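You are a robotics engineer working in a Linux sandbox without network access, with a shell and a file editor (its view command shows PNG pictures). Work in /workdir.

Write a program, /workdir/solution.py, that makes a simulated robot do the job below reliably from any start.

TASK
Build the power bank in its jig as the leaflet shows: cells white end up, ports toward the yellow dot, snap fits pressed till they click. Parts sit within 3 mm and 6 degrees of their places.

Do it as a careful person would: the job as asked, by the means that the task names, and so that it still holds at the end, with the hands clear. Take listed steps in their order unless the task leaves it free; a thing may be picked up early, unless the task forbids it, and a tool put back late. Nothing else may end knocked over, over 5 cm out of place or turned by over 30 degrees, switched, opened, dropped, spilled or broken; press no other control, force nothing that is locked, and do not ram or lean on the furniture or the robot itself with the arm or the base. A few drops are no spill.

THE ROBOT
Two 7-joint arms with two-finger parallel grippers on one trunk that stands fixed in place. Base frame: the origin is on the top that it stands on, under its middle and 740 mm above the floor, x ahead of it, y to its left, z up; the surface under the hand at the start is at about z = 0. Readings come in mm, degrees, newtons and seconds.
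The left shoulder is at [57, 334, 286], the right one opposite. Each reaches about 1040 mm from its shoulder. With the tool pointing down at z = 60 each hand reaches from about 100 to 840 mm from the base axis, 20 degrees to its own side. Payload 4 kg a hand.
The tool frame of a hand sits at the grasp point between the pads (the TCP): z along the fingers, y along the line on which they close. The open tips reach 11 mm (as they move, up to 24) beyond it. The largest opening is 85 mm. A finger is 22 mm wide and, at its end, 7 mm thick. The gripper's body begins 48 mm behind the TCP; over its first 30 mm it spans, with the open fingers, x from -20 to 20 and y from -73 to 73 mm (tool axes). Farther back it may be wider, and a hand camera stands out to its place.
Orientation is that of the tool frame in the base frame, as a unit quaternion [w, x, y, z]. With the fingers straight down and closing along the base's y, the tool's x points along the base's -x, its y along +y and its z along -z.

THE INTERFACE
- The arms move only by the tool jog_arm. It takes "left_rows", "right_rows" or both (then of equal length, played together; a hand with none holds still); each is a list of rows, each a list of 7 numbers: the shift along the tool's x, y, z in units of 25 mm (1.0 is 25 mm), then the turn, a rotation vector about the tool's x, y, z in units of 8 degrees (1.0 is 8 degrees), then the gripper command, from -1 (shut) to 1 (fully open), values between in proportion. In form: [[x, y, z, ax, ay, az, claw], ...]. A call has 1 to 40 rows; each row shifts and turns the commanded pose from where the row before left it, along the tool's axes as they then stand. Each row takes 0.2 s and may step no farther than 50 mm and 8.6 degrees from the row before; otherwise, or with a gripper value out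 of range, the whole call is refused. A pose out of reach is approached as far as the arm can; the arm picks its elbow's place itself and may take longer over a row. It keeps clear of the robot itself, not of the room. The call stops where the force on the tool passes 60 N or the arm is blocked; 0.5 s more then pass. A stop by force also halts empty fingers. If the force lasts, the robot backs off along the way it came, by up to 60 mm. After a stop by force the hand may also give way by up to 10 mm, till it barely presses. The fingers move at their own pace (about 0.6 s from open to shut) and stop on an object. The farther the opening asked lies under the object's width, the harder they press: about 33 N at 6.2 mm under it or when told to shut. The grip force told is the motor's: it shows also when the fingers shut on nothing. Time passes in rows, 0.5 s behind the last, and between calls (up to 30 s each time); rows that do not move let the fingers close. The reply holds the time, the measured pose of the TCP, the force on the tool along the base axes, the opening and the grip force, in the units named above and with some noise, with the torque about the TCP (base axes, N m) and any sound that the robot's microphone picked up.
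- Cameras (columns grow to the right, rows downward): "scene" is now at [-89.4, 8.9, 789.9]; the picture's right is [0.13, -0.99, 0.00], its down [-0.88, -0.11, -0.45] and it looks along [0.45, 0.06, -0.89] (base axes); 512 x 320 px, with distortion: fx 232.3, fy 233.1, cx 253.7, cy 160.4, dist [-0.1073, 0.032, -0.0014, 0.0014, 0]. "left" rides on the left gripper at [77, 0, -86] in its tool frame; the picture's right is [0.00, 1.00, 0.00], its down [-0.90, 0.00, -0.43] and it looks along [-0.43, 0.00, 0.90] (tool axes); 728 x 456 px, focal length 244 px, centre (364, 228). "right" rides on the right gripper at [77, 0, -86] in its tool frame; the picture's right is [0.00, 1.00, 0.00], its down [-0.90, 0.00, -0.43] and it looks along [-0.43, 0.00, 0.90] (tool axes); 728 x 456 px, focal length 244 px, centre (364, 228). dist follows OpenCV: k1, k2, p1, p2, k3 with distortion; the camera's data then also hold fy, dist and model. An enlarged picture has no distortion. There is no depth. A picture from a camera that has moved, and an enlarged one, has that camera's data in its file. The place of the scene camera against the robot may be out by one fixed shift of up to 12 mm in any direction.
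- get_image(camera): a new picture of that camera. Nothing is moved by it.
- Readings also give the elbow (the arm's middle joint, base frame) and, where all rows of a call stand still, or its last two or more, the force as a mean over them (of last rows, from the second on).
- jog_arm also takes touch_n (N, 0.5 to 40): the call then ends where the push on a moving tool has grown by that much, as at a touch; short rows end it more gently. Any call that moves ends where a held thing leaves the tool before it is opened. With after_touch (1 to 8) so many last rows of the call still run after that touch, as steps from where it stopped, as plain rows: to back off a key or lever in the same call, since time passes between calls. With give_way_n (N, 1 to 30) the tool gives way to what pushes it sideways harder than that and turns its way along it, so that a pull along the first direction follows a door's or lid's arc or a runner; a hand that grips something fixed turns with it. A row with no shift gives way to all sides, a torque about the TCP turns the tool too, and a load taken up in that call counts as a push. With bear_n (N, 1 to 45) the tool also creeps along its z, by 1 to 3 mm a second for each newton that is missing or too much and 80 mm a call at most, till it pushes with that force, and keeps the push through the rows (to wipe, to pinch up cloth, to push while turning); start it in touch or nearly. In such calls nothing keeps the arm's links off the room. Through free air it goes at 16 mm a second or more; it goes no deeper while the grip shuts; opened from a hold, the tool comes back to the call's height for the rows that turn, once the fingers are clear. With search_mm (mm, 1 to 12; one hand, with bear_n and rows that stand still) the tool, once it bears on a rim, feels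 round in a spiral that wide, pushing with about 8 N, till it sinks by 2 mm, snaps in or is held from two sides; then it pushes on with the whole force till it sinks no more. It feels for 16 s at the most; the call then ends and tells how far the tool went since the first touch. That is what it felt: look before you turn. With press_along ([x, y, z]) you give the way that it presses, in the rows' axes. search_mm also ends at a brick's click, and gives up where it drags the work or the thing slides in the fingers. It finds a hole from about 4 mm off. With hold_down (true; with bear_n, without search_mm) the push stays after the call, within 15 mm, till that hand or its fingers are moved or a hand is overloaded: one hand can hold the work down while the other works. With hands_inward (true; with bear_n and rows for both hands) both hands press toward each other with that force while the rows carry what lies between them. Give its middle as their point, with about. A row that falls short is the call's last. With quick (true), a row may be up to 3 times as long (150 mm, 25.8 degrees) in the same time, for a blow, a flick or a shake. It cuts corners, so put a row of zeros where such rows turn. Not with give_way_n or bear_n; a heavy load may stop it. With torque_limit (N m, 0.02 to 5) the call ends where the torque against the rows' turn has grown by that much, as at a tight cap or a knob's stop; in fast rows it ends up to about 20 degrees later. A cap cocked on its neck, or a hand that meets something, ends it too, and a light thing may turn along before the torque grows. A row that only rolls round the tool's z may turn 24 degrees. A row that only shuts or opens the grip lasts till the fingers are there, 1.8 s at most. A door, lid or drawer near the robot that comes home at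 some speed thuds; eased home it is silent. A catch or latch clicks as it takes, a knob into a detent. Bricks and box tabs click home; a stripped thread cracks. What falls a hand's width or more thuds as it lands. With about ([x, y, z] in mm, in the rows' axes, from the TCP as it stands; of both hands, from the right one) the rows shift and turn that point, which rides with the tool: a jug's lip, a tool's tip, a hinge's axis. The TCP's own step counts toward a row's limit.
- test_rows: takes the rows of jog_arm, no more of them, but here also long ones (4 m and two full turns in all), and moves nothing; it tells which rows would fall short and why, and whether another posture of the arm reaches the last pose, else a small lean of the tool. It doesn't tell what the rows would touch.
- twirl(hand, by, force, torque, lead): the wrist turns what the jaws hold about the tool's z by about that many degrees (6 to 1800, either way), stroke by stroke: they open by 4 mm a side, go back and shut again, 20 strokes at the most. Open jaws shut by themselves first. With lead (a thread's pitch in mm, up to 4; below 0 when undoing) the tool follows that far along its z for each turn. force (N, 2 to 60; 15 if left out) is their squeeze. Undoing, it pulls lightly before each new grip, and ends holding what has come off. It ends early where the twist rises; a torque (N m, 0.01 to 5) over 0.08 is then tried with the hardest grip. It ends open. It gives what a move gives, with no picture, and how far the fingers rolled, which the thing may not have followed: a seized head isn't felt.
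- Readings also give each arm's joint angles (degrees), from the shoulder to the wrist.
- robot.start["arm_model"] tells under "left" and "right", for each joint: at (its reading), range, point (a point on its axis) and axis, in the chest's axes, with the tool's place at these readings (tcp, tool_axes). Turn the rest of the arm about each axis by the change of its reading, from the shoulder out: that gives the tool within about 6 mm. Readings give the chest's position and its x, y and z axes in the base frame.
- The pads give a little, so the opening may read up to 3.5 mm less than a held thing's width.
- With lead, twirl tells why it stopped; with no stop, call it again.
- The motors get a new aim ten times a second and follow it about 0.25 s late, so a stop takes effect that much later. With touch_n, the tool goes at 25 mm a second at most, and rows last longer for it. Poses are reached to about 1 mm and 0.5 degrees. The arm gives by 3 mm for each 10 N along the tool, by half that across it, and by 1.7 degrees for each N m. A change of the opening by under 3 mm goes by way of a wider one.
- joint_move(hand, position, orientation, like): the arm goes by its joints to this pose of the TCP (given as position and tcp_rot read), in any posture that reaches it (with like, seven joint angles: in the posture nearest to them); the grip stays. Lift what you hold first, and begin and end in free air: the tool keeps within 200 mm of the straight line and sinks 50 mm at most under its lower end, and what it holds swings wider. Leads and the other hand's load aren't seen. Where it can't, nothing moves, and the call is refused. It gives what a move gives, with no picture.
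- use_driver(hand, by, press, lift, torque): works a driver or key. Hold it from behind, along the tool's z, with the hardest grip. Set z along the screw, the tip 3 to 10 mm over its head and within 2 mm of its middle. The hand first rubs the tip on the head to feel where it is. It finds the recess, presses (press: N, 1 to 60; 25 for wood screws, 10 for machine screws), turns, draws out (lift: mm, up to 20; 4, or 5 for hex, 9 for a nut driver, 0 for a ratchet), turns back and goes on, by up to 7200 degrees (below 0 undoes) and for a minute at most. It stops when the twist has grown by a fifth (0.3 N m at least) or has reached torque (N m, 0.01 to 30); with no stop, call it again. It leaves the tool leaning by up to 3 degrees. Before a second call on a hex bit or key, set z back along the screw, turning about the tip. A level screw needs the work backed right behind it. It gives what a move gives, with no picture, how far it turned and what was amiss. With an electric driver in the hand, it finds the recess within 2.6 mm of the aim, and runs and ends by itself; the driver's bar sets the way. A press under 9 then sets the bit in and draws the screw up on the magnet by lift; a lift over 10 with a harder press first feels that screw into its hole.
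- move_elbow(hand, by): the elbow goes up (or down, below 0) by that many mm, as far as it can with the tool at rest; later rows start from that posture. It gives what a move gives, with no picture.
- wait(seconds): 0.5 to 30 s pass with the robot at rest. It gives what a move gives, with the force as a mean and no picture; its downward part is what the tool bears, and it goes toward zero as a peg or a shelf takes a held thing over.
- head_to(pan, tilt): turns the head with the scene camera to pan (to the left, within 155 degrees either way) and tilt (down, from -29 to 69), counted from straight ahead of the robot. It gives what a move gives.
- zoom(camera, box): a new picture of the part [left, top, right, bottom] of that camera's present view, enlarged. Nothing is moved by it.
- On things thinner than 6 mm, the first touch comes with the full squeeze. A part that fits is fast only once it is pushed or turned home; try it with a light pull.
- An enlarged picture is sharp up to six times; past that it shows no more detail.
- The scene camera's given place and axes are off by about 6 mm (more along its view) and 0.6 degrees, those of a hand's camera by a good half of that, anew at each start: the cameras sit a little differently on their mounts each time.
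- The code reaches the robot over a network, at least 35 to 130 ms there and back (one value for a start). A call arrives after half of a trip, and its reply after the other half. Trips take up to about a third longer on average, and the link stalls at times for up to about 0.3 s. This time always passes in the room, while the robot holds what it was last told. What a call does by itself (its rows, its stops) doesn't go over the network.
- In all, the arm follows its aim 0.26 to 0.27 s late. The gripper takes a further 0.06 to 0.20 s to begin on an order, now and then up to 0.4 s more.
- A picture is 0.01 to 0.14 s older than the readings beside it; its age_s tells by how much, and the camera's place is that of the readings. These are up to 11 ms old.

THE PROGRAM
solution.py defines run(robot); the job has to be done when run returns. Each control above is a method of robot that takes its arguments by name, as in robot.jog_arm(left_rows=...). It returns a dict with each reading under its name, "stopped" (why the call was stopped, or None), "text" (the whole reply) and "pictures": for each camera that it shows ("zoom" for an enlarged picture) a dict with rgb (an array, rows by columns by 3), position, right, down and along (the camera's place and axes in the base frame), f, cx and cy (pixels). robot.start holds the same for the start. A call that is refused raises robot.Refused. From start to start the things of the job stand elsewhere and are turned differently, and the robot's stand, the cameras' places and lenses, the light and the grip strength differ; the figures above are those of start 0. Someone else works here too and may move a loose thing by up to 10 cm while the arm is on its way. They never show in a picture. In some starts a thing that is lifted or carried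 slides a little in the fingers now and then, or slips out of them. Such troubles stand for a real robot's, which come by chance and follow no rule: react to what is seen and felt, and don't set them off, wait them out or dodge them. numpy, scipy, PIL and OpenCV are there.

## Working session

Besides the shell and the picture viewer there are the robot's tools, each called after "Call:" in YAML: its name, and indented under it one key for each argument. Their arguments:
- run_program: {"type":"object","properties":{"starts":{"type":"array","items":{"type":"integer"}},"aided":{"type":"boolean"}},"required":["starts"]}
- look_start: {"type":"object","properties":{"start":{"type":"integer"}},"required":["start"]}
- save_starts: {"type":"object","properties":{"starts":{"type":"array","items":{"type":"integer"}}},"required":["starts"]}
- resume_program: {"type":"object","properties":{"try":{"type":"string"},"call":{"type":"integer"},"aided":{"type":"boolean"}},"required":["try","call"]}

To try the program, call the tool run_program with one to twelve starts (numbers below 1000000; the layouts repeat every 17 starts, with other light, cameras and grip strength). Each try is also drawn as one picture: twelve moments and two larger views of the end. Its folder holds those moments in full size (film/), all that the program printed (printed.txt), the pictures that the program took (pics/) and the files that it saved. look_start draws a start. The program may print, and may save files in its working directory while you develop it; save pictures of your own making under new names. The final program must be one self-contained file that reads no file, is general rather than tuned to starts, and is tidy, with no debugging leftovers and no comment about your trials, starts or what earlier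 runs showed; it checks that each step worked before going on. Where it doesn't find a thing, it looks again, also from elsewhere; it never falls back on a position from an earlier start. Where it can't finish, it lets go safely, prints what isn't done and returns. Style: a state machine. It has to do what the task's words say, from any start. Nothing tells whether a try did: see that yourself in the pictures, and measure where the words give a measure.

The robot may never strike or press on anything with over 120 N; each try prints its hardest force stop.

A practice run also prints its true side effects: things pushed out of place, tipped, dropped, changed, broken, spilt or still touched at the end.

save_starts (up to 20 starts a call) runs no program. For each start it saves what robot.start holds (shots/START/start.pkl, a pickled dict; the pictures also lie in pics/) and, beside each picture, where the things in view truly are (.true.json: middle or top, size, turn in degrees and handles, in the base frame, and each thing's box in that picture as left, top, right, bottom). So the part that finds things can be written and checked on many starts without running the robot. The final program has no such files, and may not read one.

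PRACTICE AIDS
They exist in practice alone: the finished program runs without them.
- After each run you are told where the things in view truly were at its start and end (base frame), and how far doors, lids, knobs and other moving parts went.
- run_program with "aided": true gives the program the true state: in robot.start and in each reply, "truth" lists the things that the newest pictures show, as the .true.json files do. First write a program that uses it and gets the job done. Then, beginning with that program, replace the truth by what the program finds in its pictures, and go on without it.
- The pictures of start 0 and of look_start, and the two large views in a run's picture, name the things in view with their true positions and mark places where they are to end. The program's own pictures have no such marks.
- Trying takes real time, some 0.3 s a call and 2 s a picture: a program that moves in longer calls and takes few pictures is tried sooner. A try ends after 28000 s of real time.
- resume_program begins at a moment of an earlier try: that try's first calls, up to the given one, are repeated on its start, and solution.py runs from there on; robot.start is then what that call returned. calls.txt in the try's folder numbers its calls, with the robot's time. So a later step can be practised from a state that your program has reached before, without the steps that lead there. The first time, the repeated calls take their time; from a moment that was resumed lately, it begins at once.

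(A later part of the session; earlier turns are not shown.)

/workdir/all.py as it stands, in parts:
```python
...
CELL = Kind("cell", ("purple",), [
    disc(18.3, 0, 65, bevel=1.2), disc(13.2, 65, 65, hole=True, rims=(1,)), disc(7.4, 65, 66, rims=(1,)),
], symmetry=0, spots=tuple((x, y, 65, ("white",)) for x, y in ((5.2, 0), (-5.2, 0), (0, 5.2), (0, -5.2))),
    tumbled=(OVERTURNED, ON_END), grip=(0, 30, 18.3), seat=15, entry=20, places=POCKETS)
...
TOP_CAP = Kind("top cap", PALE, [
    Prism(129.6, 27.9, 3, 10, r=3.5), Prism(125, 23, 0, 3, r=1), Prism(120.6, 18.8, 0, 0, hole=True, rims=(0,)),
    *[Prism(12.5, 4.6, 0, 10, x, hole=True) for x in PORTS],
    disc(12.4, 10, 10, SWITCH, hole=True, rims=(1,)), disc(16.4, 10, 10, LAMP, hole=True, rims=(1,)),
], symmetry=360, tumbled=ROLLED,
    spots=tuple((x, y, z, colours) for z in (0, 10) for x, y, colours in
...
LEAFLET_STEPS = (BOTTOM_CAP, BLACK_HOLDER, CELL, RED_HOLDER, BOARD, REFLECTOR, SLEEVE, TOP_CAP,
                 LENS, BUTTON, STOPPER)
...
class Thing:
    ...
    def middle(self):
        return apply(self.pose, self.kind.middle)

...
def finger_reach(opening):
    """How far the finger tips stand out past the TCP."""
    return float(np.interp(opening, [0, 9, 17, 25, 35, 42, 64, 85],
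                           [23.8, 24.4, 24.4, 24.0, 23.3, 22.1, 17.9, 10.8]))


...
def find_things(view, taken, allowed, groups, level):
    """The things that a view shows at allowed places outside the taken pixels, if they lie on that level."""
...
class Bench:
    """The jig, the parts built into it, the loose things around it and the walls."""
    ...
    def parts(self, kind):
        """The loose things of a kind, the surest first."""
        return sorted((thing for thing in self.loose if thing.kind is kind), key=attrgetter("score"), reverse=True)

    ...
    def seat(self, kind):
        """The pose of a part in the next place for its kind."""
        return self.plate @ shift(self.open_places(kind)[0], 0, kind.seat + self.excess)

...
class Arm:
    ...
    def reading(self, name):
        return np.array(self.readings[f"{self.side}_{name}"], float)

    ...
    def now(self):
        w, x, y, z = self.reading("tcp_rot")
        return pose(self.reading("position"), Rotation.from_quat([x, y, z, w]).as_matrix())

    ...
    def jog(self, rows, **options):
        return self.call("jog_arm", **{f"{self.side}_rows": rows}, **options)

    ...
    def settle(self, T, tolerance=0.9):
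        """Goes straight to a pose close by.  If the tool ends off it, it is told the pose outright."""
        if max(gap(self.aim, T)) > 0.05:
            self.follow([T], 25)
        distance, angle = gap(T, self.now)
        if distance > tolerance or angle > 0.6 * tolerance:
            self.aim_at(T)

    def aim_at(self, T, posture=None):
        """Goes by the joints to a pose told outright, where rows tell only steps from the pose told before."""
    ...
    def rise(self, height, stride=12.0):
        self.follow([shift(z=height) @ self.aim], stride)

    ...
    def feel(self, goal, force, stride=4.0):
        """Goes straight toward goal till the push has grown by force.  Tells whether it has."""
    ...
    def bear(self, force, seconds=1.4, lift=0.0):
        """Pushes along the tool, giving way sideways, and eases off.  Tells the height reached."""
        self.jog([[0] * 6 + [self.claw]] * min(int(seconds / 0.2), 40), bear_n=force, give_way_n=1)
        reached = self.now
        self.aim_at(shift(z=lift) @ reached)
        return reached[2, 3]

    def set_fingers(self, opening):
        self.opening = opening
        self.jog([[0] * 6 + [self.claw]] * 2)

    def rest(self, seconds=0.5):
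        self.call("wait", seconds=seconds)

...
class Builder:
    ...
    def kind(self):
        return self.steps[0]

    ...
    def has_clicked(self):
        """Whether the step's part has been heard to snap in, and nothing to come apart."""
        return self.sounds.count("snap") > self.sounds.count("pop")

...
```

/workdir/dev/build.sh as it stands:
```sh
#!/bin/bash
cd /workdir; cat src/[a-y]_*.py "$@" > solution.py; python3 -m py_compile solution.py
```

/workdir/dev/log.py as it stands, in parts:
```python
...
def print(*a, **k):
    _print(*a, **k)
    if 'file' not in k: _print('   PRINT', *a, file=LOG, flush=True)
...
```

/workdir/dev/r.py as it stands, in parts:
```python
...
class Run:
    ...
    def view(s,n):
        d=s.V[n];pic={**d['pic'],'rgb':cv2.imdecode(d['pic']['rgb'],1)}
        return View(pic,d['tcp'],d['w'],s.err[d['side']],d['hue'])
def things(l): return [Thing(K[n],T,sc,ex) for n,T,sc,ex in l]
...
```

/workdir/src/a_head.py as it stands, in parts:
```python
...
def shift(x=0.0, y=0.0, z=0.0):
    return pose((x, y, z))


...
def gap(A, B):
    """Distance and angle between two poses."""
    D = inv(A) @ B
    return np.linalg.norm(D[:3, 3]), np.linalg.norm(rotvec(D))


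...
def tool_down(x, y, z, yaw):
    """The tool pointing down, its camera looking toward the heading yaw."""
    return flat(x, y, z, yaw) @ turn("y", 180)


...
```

```bash
cd /workdir; dev/build.sh; head -20 dev/dv.py; ls runs/*/data.pkl | tr '\n' ' '; cat > dev/x.py <<'E'
from r import *
import time
R=Run('029_start116')
for n in (0,4,45,53):
    v=R.view(n); t=time.time()
    f=find_things(v,v.hand_mask,lambda p:True,(CELL,),0.0)
    print(n,R.V[n]['state'],[(t.middle.round().tolist(),round(t.score,2),t.upright) for t in f],round(time.time()-t,1))
E
cd dev; timeout 300 python3 x.py
```

```text
import sys,glob,pickle,os
sys.path.insert(0,'/workdir/dev')
exec(compile(''.join(open(f).read() for f in sorted(glob.glob('/workdir/src/[a-y]_*.py'))),'/workdir/all.py','exec'))
open('/workdir/all.py','w').write(''.join(open(f).read() for f in sorted(glob.glob('/workdir/src/[a-y]_*.py'))))
np.set_printoptions(precision=2,suppress=True,linewidth=170)
PAL=np.array([(110,150,110),(70,100,70),(255,255,255),(170,170,170),(0,0,0),(70,90,200),(160,0,220),(230,0,0),(0,200,200),(0,100,0),(255,255,0),(255,140,0),(140,90,40)],np.uint8)
def grid(ims,c,fn='/tmp/m.png',sc=1):
    ims=[np.ascontiguousarray(i) for i in ims]
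    h=max(i.shape[0] for i in ims);w=max(i.shape[1] for i in ims)
    ims=[cv2.copyMakeBorder(i,0,h-i.shape[0],0,w-i.shape[1],0) for i in ims]
    while len(ims)%c: ims.append(ims[0]*0)
    o=np.vstack([np.hstack(ims[i:i+c]) for i in range(0,len(ims),c)])[...,::-1]
    cv2.imwrite(fn,cv2.resize(o,None,fx=sc,fy=sc,interpolation=cv2.INTER_AREA) if sc!=1 else o)

def draw(im,kind,T,v,col=(255,0,0),cover=()):
    P,D=visible_edges(kind,T,v,cover)
    for u,w in v.project(apply(T,P)): cv2.circle(im,(int((u-.5)*8),int((w-.5)*8)),6,col,-1,cv2.LINE_AA,3)
    return im
def img(v,g=.75): return ((v.rgb/255)**g*255).astype(np.uint8).copy()
runs/012_start17/data.pkl runs/012_start2/data.pkl runs/013_start18/data.pkl runs/013_start20/data.pkl runs/013_start21/data.pkl runs/013_start22/data.pkl runs/013_start23/data.pkl runs/013_start24/data.pkl runs/013_start26/data.pkl runs/013_start27/data.pkl runs/014_start25/data.pkl runs/014_start28/data.pkl runs/014_start30/data.pkl runs/014_start31/data.pkl runs/014_start32/data.pkl runs/014_start33/data.pkl runs/018_start34/data.pkl runs/018_start43/data.pkl runs/019_start0/data.pkl runs/019_start35/data.pkl runs/019_start36/data.pkl runs/019_start37/data.pkl runs/019_start38/data.pkl runs/019_start39/data.pkl runs/019_start40/data.pkl runs/019_start41/data.pkl runs/021_start42/data.pkl runs/021_start45/data.pkl runs/021_start46/data.pkl runs/021_start47/data.pkl runs/021_start48/data.pkl runs/021_start49/data.pkl runs/021_start50/data.pkl runs/023_start51/data.pkl runs/023_start52/data.pkl runs/023_start53/data.pkl runs/023_start55/data.pkl runs/023_start56/data.pkl runs/023_start61/data.pkl runs/025_start68/data.pkl runs/025_start69/data.pkl runs/025_start70/data.pkl runs/025_start71/data.pkl runs/025_start75/data.pkl runs/025_start77/data.pkl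 runs/025_start78/data.pkl runs/025_start80/data.pkl runs/026_start87/data.pkl runs/026_start88/data.pkl runs/026_start90/data.pkl runs/026_start91/data.pkl runs/028_start100/data.pkl runs/028_start101/data.pkl runs/028_start102/data.pkl runs/028_start103/data.pkl runs/028_start104/data.pkl runs/028_start105/data.pkl runs/028_start106/data.pkl runs/028_start107/data.pkl runs/029_start108/data.pkl runs/029_start109/data.pkl runs/029_start110/data.pkl runs/029_start111/data.pkl runs/029_start112/data.pkl runs/029_start113/data.pkl runs/029_start114/data.pkl runs/029_start115/data.pkl runs/029_start116/data.pkl 0 survey [([508.0, 159.0, 33.0], np.float64(0.78), np.True_), ([581.0, 123.0, 33.0], np.float64(0.74), np.True_), ([460.0, 54.0, 33.0], np.float64(0.76), np.True_), ([660.0, 9.0, 9.0], 0.56, np.False_)] 0.3
4 survey [([153.0, 20.0, 33.0], np.float64(0.83), np.True_), ([217.0, 170.0, 33.0], np.float64(0.82), np.True_), ([580.0, 123.0, 33.0], np.float64(0.83), np.True_), ([507.0, 159.0, 33.0], np.float64(0.78), np.True_), ([460.0, 60.0, 33.0], np.float64(0.57), np.True_)] 0.6
45 search [([371.0, -101.0, 33.0], np.float64(0.63), np.True_), ([647.0, 47.0, 9.0], np.float64(0.52), np.False_), ([460.0, 57.0, 33.0], np.float64(0.72), np.True_), ([374.0, -128.0, 33.0], 0.51, np.False_)] 0.4
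53 search [([371.0, -188.0, 33.0], np.float64(0.62), np.True_), ([459.0, 57.0, 33.0], np.float64(0.72), np.True_), ([371.0, -99.0, 33.0], np.float64(0.73), np.True_)] 0.3
```

```bash
cd /workdir; cat > dev/x.py <<'E'
from r import *
import time,collections
for f in sorted(glob.glob('/workdir/runs/02[89]*/data.pkl')):
    name=f.split('/')[-2]; R=Run(name)
    c=[c for c in R.C if c[0]=='update']
    th=things(c[1][2]); V=[R.view(c[0][1][0]),R.view(c[1][1][0])]
    t=time.time(); B=Bench(th[0],V)
    old=[t for t in th[5:]]; new=B.loose
    gone=[o for o in old if not any(n.kind is o.kind and np.linalg.norm(n.middle-o.middle)<8 for n in new)]
    add=[o for o in new if not any(n.kind is o.kind and np.linalg.norm(n.middle-o.middle)<8 for n in old)]
    d=lambda l:[(t.kind.name,t.middle.round().tolist(),round(float(t.score),2)) for t in l]
    print(name,'cells',len(B.parts(CELL)),'missing',[k.name for k in LEAFLET_STEPS if len(B.parts(k))<len(k.places)],'\n    gone',d(gone),'\n    add',d(add),flush=True)
E
cd dev; timeout 570 python3 x.py
```

```text
028_start100 cells 1 missing ['bottom cap', 'black cell holder', 'cell', 'charge board', 'torch reflector', 'top cap', 'torch lens'] 
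    gone [('cell', [654.0, 288.0, 33.0], 0.51)] 
    add []
028_start101 cells 2 missing ['black cell holder', 'cell', 'red cell holder', 'torch reflector', 'button'] 
    gone [] 
    add []
028_start102 cells 2 missing ['bottom cap', 'black cell holder', 'cell', 'torch reflector', 'top cap'] 
    gone [] 
    add []
028_start103 cells 1 missing ['bottom cap', 'cell', 'red cell holder', 'charge board', 'torch reflector', 'top cap', 'button'] 
    gone [('cell rack', [461.0, 260.0, 11.0], 0.59), ('cell', [552.0, 284.0, 33.0], 0.87), ('cell', [459.0, 272.0, 33.0], 0.71)] 
    add []
028_start104 cells 2 missing ['bottom cap', 'black cell holder', 'cell', 'torch reflector', 'sleeve', 'torch lens', 'button', 'dust stopper'] 
    gone [('cell', [504.0, 333.0, 33.0], 0.82)] 
    add []
028_start105 cells 2 missing ['bottom cap', 'black cell holder', 'cell', 'charge board', 'torch reflector', 'sleeve', 'button'] 
    gone [('cell', [579.0, 461.0, 33.0], 0.86)] 
    add []
028_start106 cells 3 missing ['bottom cap', 'cell', 'red cell holder', 'charge board', 'sleeve', 'torch lens'] 
    gone [('cell', [519.0, 209.0, 33.0], 0.87), ('cell', [529.0, 258.0, 33.0], 0.86)] 
    add []
028_start107 cells 2 missing ['black cell holder', 'cell', 'red cell holder', 'charge board', 'sleeve', 'torch lens', 'button', 'dust stopper'] 
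    gone [('cell', [525.0, 333.0, 33.0], 0.89)] 
    add []
029_start108 cells 1 missing ['bottom cap', 'black cell holder', 'cell', 'torch reflector', 'torch lens', 'button'] 
    gone [('cell', [612.0, 267.0, 33.0], 0.85)] 
    add []
029_start109 cells 2 missing ['black cell holder', 'cell', 'red cell holder', 'charge board', 'torch reflector', 'sleeve', 'button', 'dust stopper'] 
    gone [] 
    add []
029_start110 cells 3 missing ['black cell holder', 'cell', 'charge board', 'sleeve', 'top cap', 'torch lens', 'button'] 
    gone [('top cap', [528.0, -360.0, 5.0], 0.99)] 
    add [('torch reflector', [472.0, -340.0, 6.0], 0.71)]
029_start111 cells 2 missing ['bottom cap', 'black cell holder', 'cell', 'sleeve', 'top cap', 'button'] 
    gone [] 
    add []
029_start112 cells 1 missing ['bottom cap', 'cell', 'red cell holder', 'charge board', 'torch reflector', 'torch lens', 'button', 'dust stopper'] 
    gone [] 
    add []
029_start113 cells 1 missing ['bottom cap', 'cell', 'red cell holder', 'torch reflector', 'torch lens'] 
    gone [('cell rack', [460.0, 63.0, 11.0], 0.63), ('cell', [585.0, 85.0, 33.0], 0.94)] 
    add []
029_start114 cells 1 missing ['black cell holder', 'cell', 'red cell holder', 'charge board', 'torch reflector', 'sleeve', 'top cap', 'torch lens', 'button'] 
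    gone [('cell', [441.0, 310.0, 33.0], 0.85)] 
    add []
029_start115 cells 2 missing ['black cell holder', 'cell', 'red cell holder', 'torch reflector', 'torch lens'] 
    gone [('torch reflector', [503.0, -136.0, 6.0], 0.83)] 
    add []
029_start116 cells 3 missing ['bottom cap', 'black cell holder', 'cell', 'top cap', 'torch lens'] 
    gone [('top cap', [463.0, -379.0, 5.0], 0.88)] 
    add [('torch reflector', [439.0, -341.0, 6.0], 0.63)]
```

```bash
cd /workdir; sed -i 's/th=things(c\[1\]\[2\]); V=.*/th=things(c[3][2]); V=[R.view(k[1][0]) for k in c[:4]]/' dev/x.py; cd dev; timeout 570 python3 x.py
```

```text
028_start100 cells 6 missing [] 
    gone [] 
    add []
028_start101 cells 6 missing [] 
    gone [('torch reflector', [464.0, 264.0, 6.0], 0.74)] 
    add [('cell', [460.0, 244.0, 33.0], 0.73)]
028_start102 cells 6 missing [] 
    gone [] 
    add [('cell', [461.0, 210.0, 33.0], 0.58), ('cell', [460.0, 241.0, 33.0], 0.59)]
028_start103 cells 6 missing [] 
    gone [('torch reflector', [464.0, 304.0, 6.0], 0.71)] 
    add []
028_start104 cells 6 missing [] 
    gone [] 
    add []
028_start105 cells 6 missing [] 
    gone [('cell', [461.0, 350.0, 33.0], 0.65)] 
    add [('cell', [460.0, 369.0, 33.0], 0.81), ('cell', [461.0, 342.0, 33.0], 0.6)]
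028_start106 cells 6 missing [] 
    gone [] 
    add []
028_start107 cells 6 missing [] 
    gone [('torch reflector', [463.0, 264.0, 6.0], 0.76)] 
    add [('cell', [460.0, 244.0, 33.0], 0.71)]
029_start108 cells 6 missing [] 
    gone [] 
    add []
029_start109 cells 6 missing [] 
    gone [] 
    add []
029_start110 cells 6 missing [] 
    gone [] 
    add []
029_start111 cells 6 missing [] 
    gone [('torch reflector', [464.0, 465.0, 6.0], 0.71)] 
    add [('cell', [459.0, 443.0, 33.0], 0.62)]
029_start112 cells 6 missing [] 
    gone [] 
    add []
029_start113 cells 6 missing [] 
    gone [('torch reflector', [463.0, 26.0, 6.0], 0.81)] 
    add [('cell', [460.0, 10.0, 33.0], 0.74)]
029_start114 cells 6 missing [] 
    gone [] 
    add []
029_start115 cells 6 missing [] 
    gone [] 
    add []
029_start116 cells 6 missing [] 
    gone [('torch reflector', [463.0, 75.0, 6.0], 0.72)] 
    add [('cell', [460.0, 60.0, 33.0], 0.61)]
```

```bash
cd /workdir; cp dev/exp.py dev/exp2.py; cat > dev/exp.py <<'E'


_press = Builder.press
def _ramp_press(self):
    arm, kind, sounds = self.arm, self.kind, self.sounds
    x, height, opening, least = kind.press
    def near(x, z): return min((self.bench.seat(kind) @ tool_down(x, 0, z, yaw) for yaw in (0, 180)), key=lambda T: gap(arm.aim, T)[1])
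    def touch(x):
        home = near(x, height + finger_reach(opening)); arm.set_fingers(opening)
        arm.settle(shift(z=6) @ home, 1.3); t = arm.feel(shift(z=-3) @ home, 2, 0.6); return home, t
    if kind.snaps and not self.has_clicked():
        home, t = touch(x)
        felt = arm.now[2, 3] - home[2, 3]
        if t and felt < kind.entry - 0.8:
            f = 0
            for f in () if self.has_clicked() else (4, 6, 8, 10, 13, 16, 20, 24):
                z = arm.bear(f) - home[2, 3]
                if self.has_clicked(): break
            print('RAMP', kind.name, 'felt %.1f' % felt, 'force', f, 'now %.1f' % (arm.now[2, 3] - home[2, 3]), sounds)
        arm.rise(6)
    if kind is not TOP_CAP or not self.has_clicked() or getattr(self, 'tested', False): return _press(self)
    self.tested = True
    ok = self.has_clicked
    def mark(tag, n): print('   ', tag, sounds[n:], 'F', arm.reading('force'), 'z %.1f w %.1f' % (arm.now[2, 3], arm.width)); return len(sounds)
    def straddle(z):
        g = near(0, z + finger_reach(27.9)); arm.set_fingers(40); arm.settle(near(0, 16 + finger_reach(27.9))); arm.settle(g); return g
    def recover():
        n = len(sounds)
        g = straddle(5); arm.set_fingers(0); n = mark('grip cap', n)
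        held = arm.feel(shift(z=3) @ g, 5, 0.5); arm.rest(0.6); n = mark('held back' if held else 'came free', n)
        arm.settle(g); arm.bear(8); n = mark('down', n); arm.set_fingers(40); n = mark('open', n)
        if not ok():
            g = straddle(-15)
            arm.feel(g @ shift(0, 9), 1.5, 0.4); n = mark('side touch', n); arm.settle(g); n = mark('back', n)
        if not ok():
            arm.set_fingers(26.5); arm.rest(0.5); n = mark('soft squeeze', n)
            if not ok(): arm.bear(6); n = mark('soft bear', n)
            arm.set_fingers(40); n = mark('open', n)
        if not ok():
            arm.settle(g); arm.set_fingers(0); arm.rest(0.5); n = mark('squeeze', n)
            if not ok(): arm.bear(10); n = mark('bear', n)
            arm.set_fingers(40); n = mark('open', n)
        arm.settle(near(0, 17 + finger_reach(27.9)))
        home, _ = touch(6); n = mark('touch top', n); arm.bear(12, lift=7); n = mark('press top', n)
        return ok()
    def down(x, forces):
        home, _ = touch(x)
        for f in forces:
            arm.jog([[0] * 6 + [arm.claw]] * 7, bear_n=f, give_way_n=1); F = arm.reading('force'); z = arm.now[2, 3]; arm.aim_at(arm.now)
            if not ok(): break
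        print('DOWN', x, f, F, z, 'holds' if ok() else 'POP'); arm.rise(7)
    def side(forces):
        g = straddle(5)
        arm.feel(g @ shift(0, 9), 1.5, 0.4)
        for f in forces if ok() else (0,):
            if f: arm.jog([[0] * 6 + [arm.claw]] * 6, bear_n=f, press_along=[0, 1, 0])
            F = arm.reading('force')
            if not ok(): break
        print('SIDE', f, F, 'holds' if ok() else 'POP'); arm.aim_at(g); arm.settle(near(0, 17 + finger_reach(27.9)))
    for test in (lambda: down(6, (16, 20, 24, 32, 40, 45)), lambda: down(42, (10, 14, 18, 24, 32, 40)), lambda: side((2, 3, 4, 5, 6.5, 8))):
        test()
        if not ok() and not recover(): raise SystemError
    return _press(self)
Builder.press = _ramp_press
E
dev/build.sh dev/exp.py dev/log.py
```

```text
(no output)
```

Call:
run_program:
  starts: [112,113,116,109,114,115]
  aided: true

```text
start 112: the program ran to its end; ended at 1112 s after 792 calls; force stops 0; side effects: none; picture: runs/033_start112/film.png
truly, at the start (base frame, mm): purple cell middle [445.0, 245.0, 33.0], turned -130.0 degrees; purple cell middle [348.0, 35.0, 33.0], turned 136.0 degrees; purple cell middle [400.0, -27.0, 33.0], turned -146.0 degrees; purple cell middle [406.0, 44.0, 33.0], turned -80.0 degrees; purple cell middle [434.0, -204.0, 33.0], turned 137.0 degrees; purple cell middle [484.0, -215.0, 33.0], turned 21.0 degrees; red cell holder middle [216.0, 21.0, 9.0], turned 91.0 degrees; white bottom cap middle [162.0, -151.0, 7.0], turned -96.0 degrees; black cell holder middle [295.0, 219.0, 13.0], turned 96.0 degrees; charge board middle [356.0, -353.0, 7.0], turned -96.0 degrees; torch reflector middle [221.0, -294.0, 6.0], turned 52.0 degrees; teal sleeve middle [523.0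, -459.0, 46.0], turned -57.0 degrees; white top cap middle [370.0, -534.0, 5.0], turned 86.0 degrees; orange button middle [487.0, -134.0, 5.0], turned -80.0 degrees; yellow torch lens middle [270.0, -277.0, 5.0], turned -5.0 degrees; dust stopper middle [329.0, -194.0, 5.0], turned 103.0 degrees
truly, at the end (base frame, mm): purple cell middle [380.0, -118.0, 60.0], turned 162.0 degrees; purple cell middle [380.0, -180.0, 60.0], turned 158.0 degrees; purple cell middle [380.0, -139.0, 60.0], turned -124.0 degrees; purple cell middle [380.0, -200.0, 60.0], turned -57.0 degrees; purple cell middle [380.0, -160.0, 60.0], turned -155.0 degrees; purple cell middle [380.0, -221.0, 60.0], turned 89.0 degrees; white bottom cap middle [380.0, -170.0, 19.0], turned -90.0 degrees; charge board middle [380.0, -170.0, 104.0], turned -90.0 degrees; teal sleeve middle [380.0, -170.0, 65.0], turned 90.0 degrees; white top cap middle [380.0, -170.0, 113.0], turned -90.0 degrees; orange button middle [380.0, -178.0, 118.0], turned -36.0 degrees; yellow torch lens middle [380.0, -210.0, 118.0], turned -5.0 degrees; dust stopper middle [380.0, -128.0, 119.0], turned 90.0 degrees; dust stopper middle [380.0, -150.0, 119.0], turned 90.0 degrees; board holder leaflet middle [429.0, 650.0, 133.0], turned -90.0 degrees; jaw block middle [190.0, 467.0, 9.0], turned -84.0 degrees
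RAMP bottom cap felt 1.4 force 20 now 0.2 ['snap']
RAMP top cap felt 1.5 force 20 now 0.4 ['snap']
DOWN 6 24 [-1.3 -1.7 23.1] 141.8 POP
    grip cap [] F [-0.1  0.3  0.3] z 136.6 w 27.5
    came free [] F [ 0.1 -0.2 -1.2] z 139.0 w 27.5
    down [] F [ 0.  -0.6  0.7] z 136.7 w 27.5
    open [] F [ 0.3 -0.7 -0.2] z 136.6 w 40.2
    side touch [] F [-0.5  0.2  0.6] z 117.2 w 40.4
    back [] F [-0.5 -0.2  0.1] z 116.9 w 40.1
    soft squeeze ['snap'] F [-0.4 -2.7  0.9] z 116.9 w 27.4
    open [] F [0.4 0.  0.1] z 116.8 w 40.4
    touch top [] F [-0.1 -0.8 -0.3] z 142.3 w 0.0
    press top [] F [-0.4  1.1  0.8] z 149.5 w 0.0
DOWN 42 40 [-0.8  0.3 39.4] 141.4 holds
SIDE 5 [-2.1 -0.3  2.2] POP
    grip cap [] F [0.1 0.9 0.7] z 136.7 w 27.9
    came free [] F [ 0.1  0.7 -1.5] z 138.7 w 27.9
    down [] F [ 0.4 -0.2  0.4] z 135.4 w 27.9
    open [] F [0.3 0.1 0.3] z 135.3 w 40.1
    side touch [] F [-0.9 -0.4 -0.1] z 116.9 w 40.6
    back [] F [0.1 0.  0.7] z 117.0 w 39.9
    soft squeeze ['snap'] F [ 0.3  1.9 -0.1] z 117.2 w 28.2
    open [] F [ 0.4  0.4 -0.2] z 117.0 w 40.4
    touch top [] F [0.6 1.  0.8] z 142.0 w 0.0
    press top [] F [-0.3 -0.7  0.1] z 149.1 w 0.0
RAMP torch lens felt -0.2 force 0 now -0.2 ['snap']
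RAMP button felt -0.3 force 0 now -0.3 ['snap']
RAMP dust stopper felt 0.6 force 0 now 0.6 ['snap']
The power bank is built.

start 113: the program ran to its end; ended at 989 s after 718 calls; force stops 0; side effects: none; picture: runs/033_start113/film.png
truly, at the start (base frame, mm): purple cell middle [374.0, 226.0, 33.0], turned 106.0 degrees; purple cell middle [375.0, 64.0, 33.0], turned 118.0 degrees; purple cell middle [585.0, 84.0, 33.0], turned -146.0 degrees; purple cell middle [510.0, 28.0, 33.0], turned -102.0 degrees; purple cell middle [460.0, 6.0, 37.0], turned 122.0 degrees; purple cell middle [407.0, -320.0, 33.0], turned -170.0 degrees; red cell holder middle [231.0, -168.0, 9.0], turned 55.0 degrees; white bottom cap middle [459.0, -214.0, 7.0], turned -82.0 degrees; black cell holder middle [183.0, 78.0, 13.0], turned 136.0 degrees; charge board middle [368.0, -500.0, 7.0], turned 107.0 degrees; torch reflector middle [471.0, -312.0, 6.0], turned -150.0 degrees; teal sleeve middle [478.0, -423.0, 46.0], turned -93.0 degrees; white top cap middle [170.0, -455.0, 5.0], turned -81.0 degrees; orange button middle [284.0, -537.0, 5.0], turned -56.0 degrees; yellow torch lens middle [285.0, -268.0, 5.0], turned 64.0 degrees; dust stopper middle [316.0, -393.0, 7.0], turned -49.0 degrees
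truly, at the end (base frame, mm): purple cell middle [380.0, -119.0, 60.0], turned 62.0 degrees; purple cell middle [380.0, -221.0, 60.0], turned 141.0 degrees; purple cell middle [381.0, -139.0, 60.0], turned -145.0 degrees; purple cell middle [380.0, -160.0, 60.0], turned -57.0 degrees; purple cell middle [380.0, -200.0, 60.0], turned 144.0 degrees; purple cell middle [380.0, -180.0, 60.0], turned -103.0 degrees; red cell holder middle [380.0, -170.0, 92.0], turned 90.0 degrees; white bottom cap middle [380.0, -170.0, 19.0], turned -90.0 degrees; black cell holder middle [380.0, -170.0, 35.0], turned 90.0 degrees; charge board middle [380.0, -170.0, 104.0], turned -90.0 degrees; torch reflector middle [380.0, -210.0, 104.0], turned -128.0 degrees; teal sleeve middle [380.0, -170.0, 65.0], turned -90.0 degrees; white top cap middle [380.0, -169.0, 114.0], turned -90.0 degrees; orange button middle [380.0, -177.0, 119.0], turned 57.0 degrees; yellow torch lens middle [380.0, -209.0, 120.0], turned 42.0 degrees; dust stopper middle [380.0, -127.0, 120.0], turned 90.0 degrees
RAMP bottom cap felt 1.4 force 20 now 0.0 ['snap']
RAMP top cap felt 1.5 force 6 now 1.5 ['snap']
DOWN 6 32 [-1.4 -1.1 30.8] 143.0 POP
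    grip cap [] F [0.  0.8 0.3] z 137.8 w 27.5
    came free [] F [ 0.5 -0.2  0. ] z 138.7 w 27.5
    down [] F [ 0.4 -0.9  0.4] z 137.6 w 27.5
    open [] F [ 0.  -0.4 -0.5] z 137.5 w 39.9
    side touch [] F [ 1.7 -0.5  0.1] z 116.8 w 40.3
    back [] F [ 0.3 -0.2 -0.3] z 116.6 w 40.1
    soft squeeze ['snap'] F [ 0.9 -2.2  0.3] z 116.5 w 27.8
    open [] F [-0.2  0.3  0.4] z 116.4 w 40.6
    touch top [] F [ 0.5 -0.1  1.7] z 143.4 w 0.0
    press top [] F [-0.2  0.5  0.7] z 149.7 w 0.0
DOWN 42 40 [-1.   1.  37.8] 142.5 holds
SIDE 4 [2.6 0.2 1.4] POP
    grip cap [] F [-0.2  0.1  0.9] z 136.7 w 27.4
    came free [] F [ 0.  -0.3 -1.2] z 138.8 w 27.4
    down [] F [ 0.4 -0.3  0.3] z 135.6 w 27.4
    open [] F [ 0.5  0.5 -0.6] z 135.6 w 40.4
    side touch ['snap'] F [ 3.3  1.4 -0.4] z 117.1 w 40.8
    back [] F [-0.2  0.3  0.2] z 116.9 w 40.4
    touch top [] F [-0.9  0.4  1. ] z 143.0 w 0.0
    press top [] F [ 0.1  0.5 -1. ] z 149.6 w 0.0
RAMP dust stopper felt 1.2 force 4 now 0.1 ['snap']
The power bank is built.

start 116: the program ran to its end; ended at 520 s after 288 calls; force stops 0; side effects: none; picture: runs/033_start116/film.png
truly, at the start (base frame, mm): purple cell middle [217.0, 170.0, 33.0], turned 131.0 degrees; purple cell middle [508.0, 158.0, 33.0], turned 19.0 degrees; purple cell middle [581.0, 122.0, 33.0], turned 19.0 degrees; purple cell middle [153.0, 20.0, 33.0], turned -55.0 degrees; purple cell middle [460.0, 56.0, 37.0], turned 122.0 degrees; purple cell middle [305.0, -186.0, 33.0], turned 24.0 degrees; red cell holder middle [307.0, 193.0, 9.0], turned -135.0 degrees; white bottom cap middle [202.0, -94.0, 7.0], turned 19.0 degrees; black cell holder middle [221.0, 70.0, 13.0], turned -177.0 degrees; charge board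 middle [333.0, -363.0, 13.0], turned -91.0 degrees; torch reflector middle [443.0, -208.0, 6.0], turned -55.0 degrees; teal sleeve middle [381.0, -531.0, 46.0], turned 118.0 degrees; white top cap middle [462.0, -376.0, 5.0], turned -70.0 degrees; yellow torch lens middle [420.0, -260.0, 5.0], turned 127.0 degrees; dust stopper middle [474.0, -286.0, 7.0], turned 116.0 degrees; power bank leaflet middle [618.0, -125.0, 133.0], turned -92.0 degrees
truly, at the end (base frame, mm): purple cell middle [380.0, -89.0, 60.0], turned 130.0 degrees; purple cell middle [380.0, -171.0, 60.0], turned -26.0 degrees; purple cell middle [581.0, 123.0, 33.0], turned 18.0 degrees; purple cell middle [380.0, -109.0, 60.0], turned -56.0 degrees; purple cell middle [380.0, -150.0, 60.0], turned 76.0 degrees; purple cell middle [380.0, -130.0, 60.0], turned 69.0 degrees; red cell holder middle [307.0, 193.0, 9.0], turned -135.0 degrees; white bottom cap middle [380.0, -120.0, 19.0], turned 90.0 degrees; black cell holder middle [380.0, -120.0, 35.0], turned 90.0 degrees; charge board middle [333.0, -363.0, 13.0], turned -91.0 degrees; torch reflector middle [443.0, -208.0, 6.0], turned -55.0 degrees; teal sleeve middle [381.0, -531.0, 46.0], turned 118.0 degrees; white top cap middle [462.0, -376.0, 5.0], turned -70.0 degrees; orange button middle [188.0, -477.0, 5.0], turned 47.0 degrees; yellow torch lens middle [420.0, -260.0, 5.0], turned 127.0 degrees; dust stopper middle [474.0, -286.0, 7.0], turned 116.0 degrees
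l
DETOUR: there is no free spot for the cell
DETOUR: there is no free spot for the cell
DETOUR: there is no free spot for the cell
DETOUR: there is no free spot for the cell
DETOUR: there is no free spot for the cell
DETOUR: there is no free spot for the cell
DETOUR: there is no free spot for the cell
DETOUR: there is no free spot for the cell
DETOUR: there is no free spot for the cell
DETOUR: there is no free spot for the cell
DETOUR: there is no free spot for the cell
DETOUR: there is no free spot for the cell
DETOUR: there is no free spot for the cell
DETOUR: there is no free spot for the cell
DETOUR: there is no free spot for the cell
DETOUR: there is no free spot for the cell
DETOUR: there is no free spot for the cell
DETOUR: there is no free spot for the cell
DETOUR: there is no free spot for the cell
DETOUR: there is no free spot for the cell
DETOUR: there is no free spot for the cell
DETOUR: there is no free spot for the cell
DETOUR: there is no free spot for the cell
DETOUR: there is no free spot for the cell
DETOUR: there is no free spot for the cell
DETOUR: there is no free spot for the cell
DETOUR: there is no free spot for the cell
DETOUR: there is no free spot for the cell
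DETOUR: there is no free spot for the cell
DETOUR: there is no free spot for the cell
DETOUR: there is no free spot for the cell
DETOUR: there is no free spot for the cell
DETOUR: there is no free spot for the cell
DETOUR: there is no free spot for the cell
DETOUR: there is no free spot for the cell
DETOUR: there is no free spot for the cell
DETOUR: there is no free spot for the cell
DETOUR: there is no free spot for the cell
DETOUR: there is no free spot for the cell
DETOUR: there is no free spot for the cell
DETOUR: there is no free spot for the cell
DETOUR: there is no free spot for the cell
DETOUR: there is no free spot for the cell
DETOUR: there is no free spot for the cell
DETOUR: there is no free spot for the cell
DETOUR: there is no free spot for the cell
DETOUR: there is no free spot for the cell
DETOUR: there is no free spot for the cell
DETOUR: there is no free spot for the cell
DETOUR: there is no free spot for the cell
DETOUR: there is no free spot for the cell
DETOUR: there is no free spot for the cell
DETOUR: there is no free spot for the cell
DETOUR: there is no free spot for the cell
DETOUR: there is no free spot for the cell
Not built in: cell, red cell holder, charge board, torch reflector, sleeve, top cap, torch lens, button, dust stopper, dust stopper.

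start 109: the program ran to its end; ended at 1152 s after 863 calls; force stops 0; side effects: none; picture: runs/033_start109/film.png
truly, at the start (base frame, mm): purple cell middle [435.0, 290.0, 33.0], turned 176.0 degrees; purple cell middle [298.0, 242.0, 33.0], turned 72.0 degrees; purple cell middle [383.0, 136.0, 33.0], turned -162.0 degrees; purple cell middle [460.0, 139.0, 37.0], turned 69.0 degrees; purple cell middle [295.0, 125.0, 33.0], turned -133.0 degrees; purple cell middle [432.0, -29.0, 33.0], turned 95.0 degrees; red cell holder middle [247.0, -16.0, 9.0], turned -22.0 degrees; white bottom cap middle [155.0, 163.0, 7.0], turned -61.0 degrees; black cell holder middle [222.0, -113.0, 13.0], turned -13.0 degrees; charge board middle [240.0, -292.0, 10.0], turned 1.0 degrees; teal sleeve middle [460.0, -173.0, 46.0], turned -96.0 degrees; white top cap middle [466.0, -340.0, 5.0], turned -153.0 degrees; orange button middle [382.0, -191.0, 5.0], turned 81.0 degrees; yellow torch lens middle [315.0, -380.0, 5.0], turned -177.0 degrees; dust stopper middle [203.0, -164.0, 7.0], turned -70.0 degrees; dust stopper middle [368.0, -248.0, 7.0], turned -93.0 degrees
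truly, at the end (base frame, mm): purple cell middle [380.0, -101.0, 60.0], turned 108.0 degrees; purple cell middle [380.0, -19.0, 60.0], turned 26.0 degrees; purple cell middle [380.0, -80.0, 60.0], turned 153.0 degrees; purple cell middle [380.0, -60.0, 60.0], turned 31.0 degrees; purple cell middle [380.0, -39.0, 60.0], turned -156.0 degrees; purple cell middle [380.0, -121.0, 60.0], turned 72.0 degrees; red cell holder middle [380.0, -70.0, 92.0], turned -90.0 degrees; black cell holder middle [380.0, -70.0, 35.0], turned -90.0 degrees; charge board middle [380.0, -70.0, 104.0], turned -90.0 degrees; teal sleeve middle [380.0, -70.0, 65.0], turned -90.0 degrees; white top cap middle [379.0, -70.0, 114.0], turned -90.0 degrees; orange button middle [379.0, -78.0, 120.0], turned 125.0 degrees; dust stopper middle [380.0, -50.0, 121.0], turned -90.0 degrees; dust stopper middle [380.0, -28.0, 121.0], turned -90.0 degrees; board holder leaflet middle [429.0, 750.0, 133.0], turned -90.0 degrees; jaw block middle [190.0, 567.0, 9.0], turned -84.0 degrees
TAKE: the fingers did not shut on the bottom cap
The bottom cap is not where it was seen.
RAMP bottom cap felt 1.4 force 20 now 0.2 ['snap']
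RAMP top cap felt 1.5 force 0 now 1.5 ['snap']
DOWN 6 24 [-0.7  0.2 23. ] 143.1 POP
    grip cap [] F [ 1.2  0.5 -0.4] z 137.0 w 27.9
    came free [] F [-0.5 -0.7 -0.9] z 139.8 w 27.9
    down [] F [0.2 0.  1.6] z 136.8 w 27.9
    open [] F [ 0.2 -0.3  0. ] z 136.7 w 40.5
    side touch [] F [0.8 0.1 0.1] z 117.0 w 40.5
    back [] F [-0.4  0.2 -0.6] z 117.2 w 40.5
    soft squeeze ['snap'] F [ 0.2 -0.2  0.7] z 117.3 w 27.9
    open [] F [ 0.3 -0.1  0.4] z 117.2 w 39.4
    touch top [] F [-0.8  0.3  0.5] z 143.4 w 0.0
    press top [] F [1.  0.3 0.1] z 150.1 w 0.0
DOWN 42 40 [ 0.4  0.1 38. ] 142.8 holds
SIDE 6.5 [-0.7 -0.5  0.6] POP
    grip cap [] F [ 0.3 -0.6  0.2] z 137.1 w 27.6
    came free [] F [-0.3  0.5 -0.9] z 138.9 w 27.6
    down ['snap'] F [-0.1  0.5  0.1] z 135.7 w 27.6
    open [] F [ 0.3 -0.1  0.1] z 135.6 w 40.5
    side touch [] F [-0.8  0.6  0.1] z 116.8 w 40.5
    back [] F [0.4 0.1 0. ] z 116.7 w 40.5
    soft squeeze ['snap'] F [0.1 1.7 1. ] z 116.8 w 27.6
    open [] F [ 0.5 -0.4  0.6] z 116.7 w 39.6
    touch top [] F [ 0.  -0.3  1.1] z 143.5 w 0.1
    press top [] F [-0.4 -0.3 -0.5] z 150.0 w 0.1
RAMP top cap felt 1.4 force 24 now 1.3 ['snap', 'pop', 'snap', 'pop', 'pop', 'snap', 'snap', 'pop']
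The top cap sits in its place, but no click was heard.
The power bank is built.

start 114: the program ran to its end; ended at 1119 s after 792 calls; force stops 0; side effects: none; picture: runs/033_start114/film.png
truly, at the start (base frame, mm): purple cell middle [360.0, 337.0, 37.0], turned -90.0 degrees; purple cell middle [441.0, 309.0, 33.0], turned 130.0 degrees; purple cell middle [360.0, 272.0, 37.0], turned 16.0 degrees; purple cell middle [360.0, 239.0, 37.0], turned 69.0 degrees; purple cell middle [360.0, 206.0, 37.0], turned 122.0 degrees; purple cell middle [193.0, 83.0, 33.0], turned -88.0 degrees; red cell holder middle [20.0, 172.0, 9.0], turned -101.0 degrees; white bottom cap middle [228.0, 293.0, 7.0], turned 107.0 degrees; black cell holder middle [142.0, 235.0, 13.0], turned 102.0 degrees; charge board middle [300.0, 32.0, 19.0], turned -2.0 degrees; teal sleeve middle [401.0, 33.0, 46.0], turned 97.0 degrees; white top cap middle [334.0, -150.0, 5.0], turned 0.0 degrees; yellow torch lens middle [114.0, 8.0, 5.0], turned 29.0 degrees; dust stopper middle [322.0, -303.0, 7.0], turned 9.0 degrees; dust stopper middle [213.0, -7.0, 7.0], turned 87.0 degrees; power bank leaflet middle [534.0, 30.0, 133.0], turned -90.0 degrees
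truly, at the end (base frame, mm): purple cell middle [280.0, 20.0, 60.0], turned -179.0 degrees; purple cell middle [280.0, -21.0, 60.0], turned 62.0 degrees; purple cell middle [280.0, 61.0, 60.0], turned -47.0 degrees; purple cell middle [280.0, 40.0, 60.0], turned 45.0 degrees; purple cell middle [280.0, 81.0, 60.0], turned 76.0 degrees; red cell holder middle [280.0, 30.0, 92.0], turned -90.0 degrees; white bottom cap middle [280.0, 30.0, 19.0], turned 90.0 degrees; charge board middle [280.0, 30.0, 103.0], turned -90.0 degrees; teal sleeve middle [280.0, 30.0, 65.0], turned 90.0 degrees; white top cap middle [280.0, 30.0, 114.0], turned -90.0 degrees; orange button middle [176.0, 17.0, 5.0], turned -62.0 degrees; yellow torch lens middle [114.0, 8.0, 5.0], turned 29.0 degrees; dust stopper middle [322.0, -303.0, 7.0], turned 9.0 degrees; dust stopper middle [389.0, -75.0, 7.0], turned 60.0 degrees; power bank leaflet middle [534.0, 30.0, 133.0], turned -90.0 degrees; board holder leaflet middle [329.0, 850.0, 133.0], turned -90.0 degrees
RAMP bottom cap felt 3.0 force 24 now 2.2 []
INSERT: the bottom cap stops 4.7 mm short of its seat
RAMP bottom cap felt 1.2 force 20 now 0.1 ['snap']
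RAMP sleeve felt 1.1 force 4 now -0.1 ['snap']
RAMP top cap felt 1.5 force 20 now 0.2 ['snap']
DOWN 6 45 [-1.8 -0.8 43.3] 141.9 holds
DOWN 42 40 [-1.  0. 38.] 141.2 holds
SIDE 6.5 [-4.6  0.4  1.7] POP
    grip cap [] F [-0.2  0.7  0.7] z 136.7 w 27.8
    came free [] F [-0.1  0.9 -0.5] z 139.8 w 27.8
    down ['snap'] F [ 0.  -0.9  0.7] z 135.5 w 27.8
    open [] F [0.3 0.2 0.1] z 135.5 w 40.3
    side touch [] F [0.2 0.1 0.7] z 116.7 w 40.3
    back [] F [ 0.3  0.  -0.4] z 116.5 w 40.3
    soft squeeze [] F [ 1.1 -0.4  0.7] z 116.5 w 27.3
    soft bear [] F [ 0.5  0.6 -0.1] z 113.4 w 27.3
    open [] F [ 0.3  0.1 -0.4] z 113.3 w 40.8
    squeeze [] F [-0.9 -0.2  0.7] z 117.3 w 27.8
    bear [] F [-0.2 -0.9  0.8] z 117.3 w 27.8
    open [] F [-0.1  0.3 -0.4] z 117.2 w 39.9
    touch top [] F [ 0.6 -0.1  0.7] z 143.1 w 0.1
    press top [] F [-0.7 -0.3  0.2] z 149.8 w 0.1
dev time cap

start 115: the program ran to its end; ended at 626 s after 390 calls; force stops 0; side effects: none; picture: runs/033_start115/film.png
truly, at the start (base frame, mm): purple cell middle [276.0, 351.0, 33.0], turned 97.0 degrees; purple cell middle [460.0, 404.0, 37.0], turned -37.0 degrees; purple cell middle [208.0, 376.0, 33.0], turned -62.0 degrees; purple cell middle [391.0, 235.0, 33.0], turned 157.0 degrees; purple cell middle [302.0, 228.0, 33.0], turned 74.0 degrees; purple cell middle [490.0, 120.0, 33.0], turned 121.0 degrees; red cell holder middle [222.0, 70.0, 9.0], turned -85.0 degrees; white bottom cap middle [544.0, 554.0, 7.0], turned -163.0 degrees; black cell holder middle [173.0, 277.0, 13.0], turned -81.0 degrees; charge board middle [355.0, -276.0, 17.0], turned 19.0 degrees; torch reflector middle [502.0, -136.0, 6.0], turned -167.0 degrees; teal sleeve middle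 [437.0, -96.0, 46.0], turned -74.0 degrees; white top cap middle [355.0, -287.0, 5.0], turned 149.0 degrees; orange button middle [356.0, -178.0, 5.0], turned -8.0 degrees; dust stopper middle [432.0, 108.0, 7.0], turned -53.0 degrees; dust stopper middle [309.0, 60.0, 7.0], turned -61.0 degrees
truly, at the end (base frame, mm): purple cell middle [380.0, 160.0, 60.0], turned -173.0 degrees; purple cell middle [380.0, 99.0, 60.0], turned -127.0 degrees; purple cell middle [380.0, 181.0, 60.0], turned 6.0 degrees; purple cell middle [380.0, 120.0, 60.0], turned 112.0 degrees; purple cell middle [380.0, 140.0, 60.0], turned 30.0 degrees; purple cell middle [380.0, 79.0, 60.0], turned 76.0 degrees; red cell holder middle [380.0, 130.0, 92.0], turned -90.0 degrees; white bottom cap middle [380.0, 130.0, 19.0], turned 90.0 degrees; black cell holder middle [380.0, 130.0, 35.0], turned -90.0 degrees; charge board middle [356.0, -273.0, 17.0], turned 19.0 degrees; torch reflector middle [502.0, -136.0, 6.0], turned -167.0 degrees; teal sleeve middle [437.0, -96.0, 46.0], turned -74.0 degrees; white top cap middle [355.0, -286.0, 5.0], turned 149.0 degrees; orange button middle [356.0, -178.0, 5.0], turned -8.0 degrees; dust stopper middle [490.0, 74.0, 7.0], turned -60.0 degrees; dust stopper middle [309.0, 60.0, 7.0], turned -61.0 degrees
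 there is no free spot for the charge board
DETOUR: there is no free spot for the charge board
DETOUR: there is no free spot for the charge board
DETOUR: there is no free spot for the charge board
DETOUR: there is no free spot for the charge board
DETOUR: there is no free spot for the charge board
DETOUR: there is no free spot for the charge board
DETOUR: there is no free spot for the charge board
DETOUR: there is no free spot for the charge board
DETOUR: there is no free spot for the charge board
DETOUR: there is no free spot for the charge board
DETOUR: there is no free spot for the charge board
DETOUR: there is no free spot for the charge board
DETOUR: there is no free spot for the charge board
DETOUR: there is no free spot for the charge board
DETOUR: there is no free spot for the charge board
DETOUR: there is no free spot for the charge board
DETOUR: there is no free spot for the charge board
DETOUR: there is no free spot for the charge board
DETOUR: there is no free spot for the charge board
DETOUR: there is no free spot for the charge board
DETOUR: there is no free spot for the charge board
DETOUR: there is no free spot for the charge board
DETOUR: there is no free spot for the charge board
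DETOUR: there is no free spot for the charge board
DETOUR: there is no free spot for the charge board
DETOUR: there is no free spot for the charge board
DETOUR: there is no free spot for the charge board
DETOUR: there is no free spot for the charge board
DETOUR: there is no free spot for the charge board
DETOUR: there is no free spot for the charge board
DETOUR: there is no free spot for the charge board
DETOUR: there is no free spot for the charge board
DETOUR: there is no free spot for the charge board
DETOUR: there is no free spot for the charge board
DETOUR: there is no free spot for the charge board
DETOUR: there is no free spot for the charge board
DETOUR: there is no free spot for the charge board
DETOUR: there is no free spot for the charge board
DETOUR: there is no free spot for the charge board
DETOUR: there is no free spot for the charge board
DETOUR: there is no free spot for the charge board
DETOUR: there is no free spot for the charge board
DETOUR: there is no free spot for the charge board
DETOUR: there is no free spot for the charge board
DETOUR: there is no free spot for the charge board
DETOUR: there is no free spot for the charge board
Not built in: charge board, torch reflector, sleeve, top cap, torch lens, button, dust stopper, dust stopper.
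```

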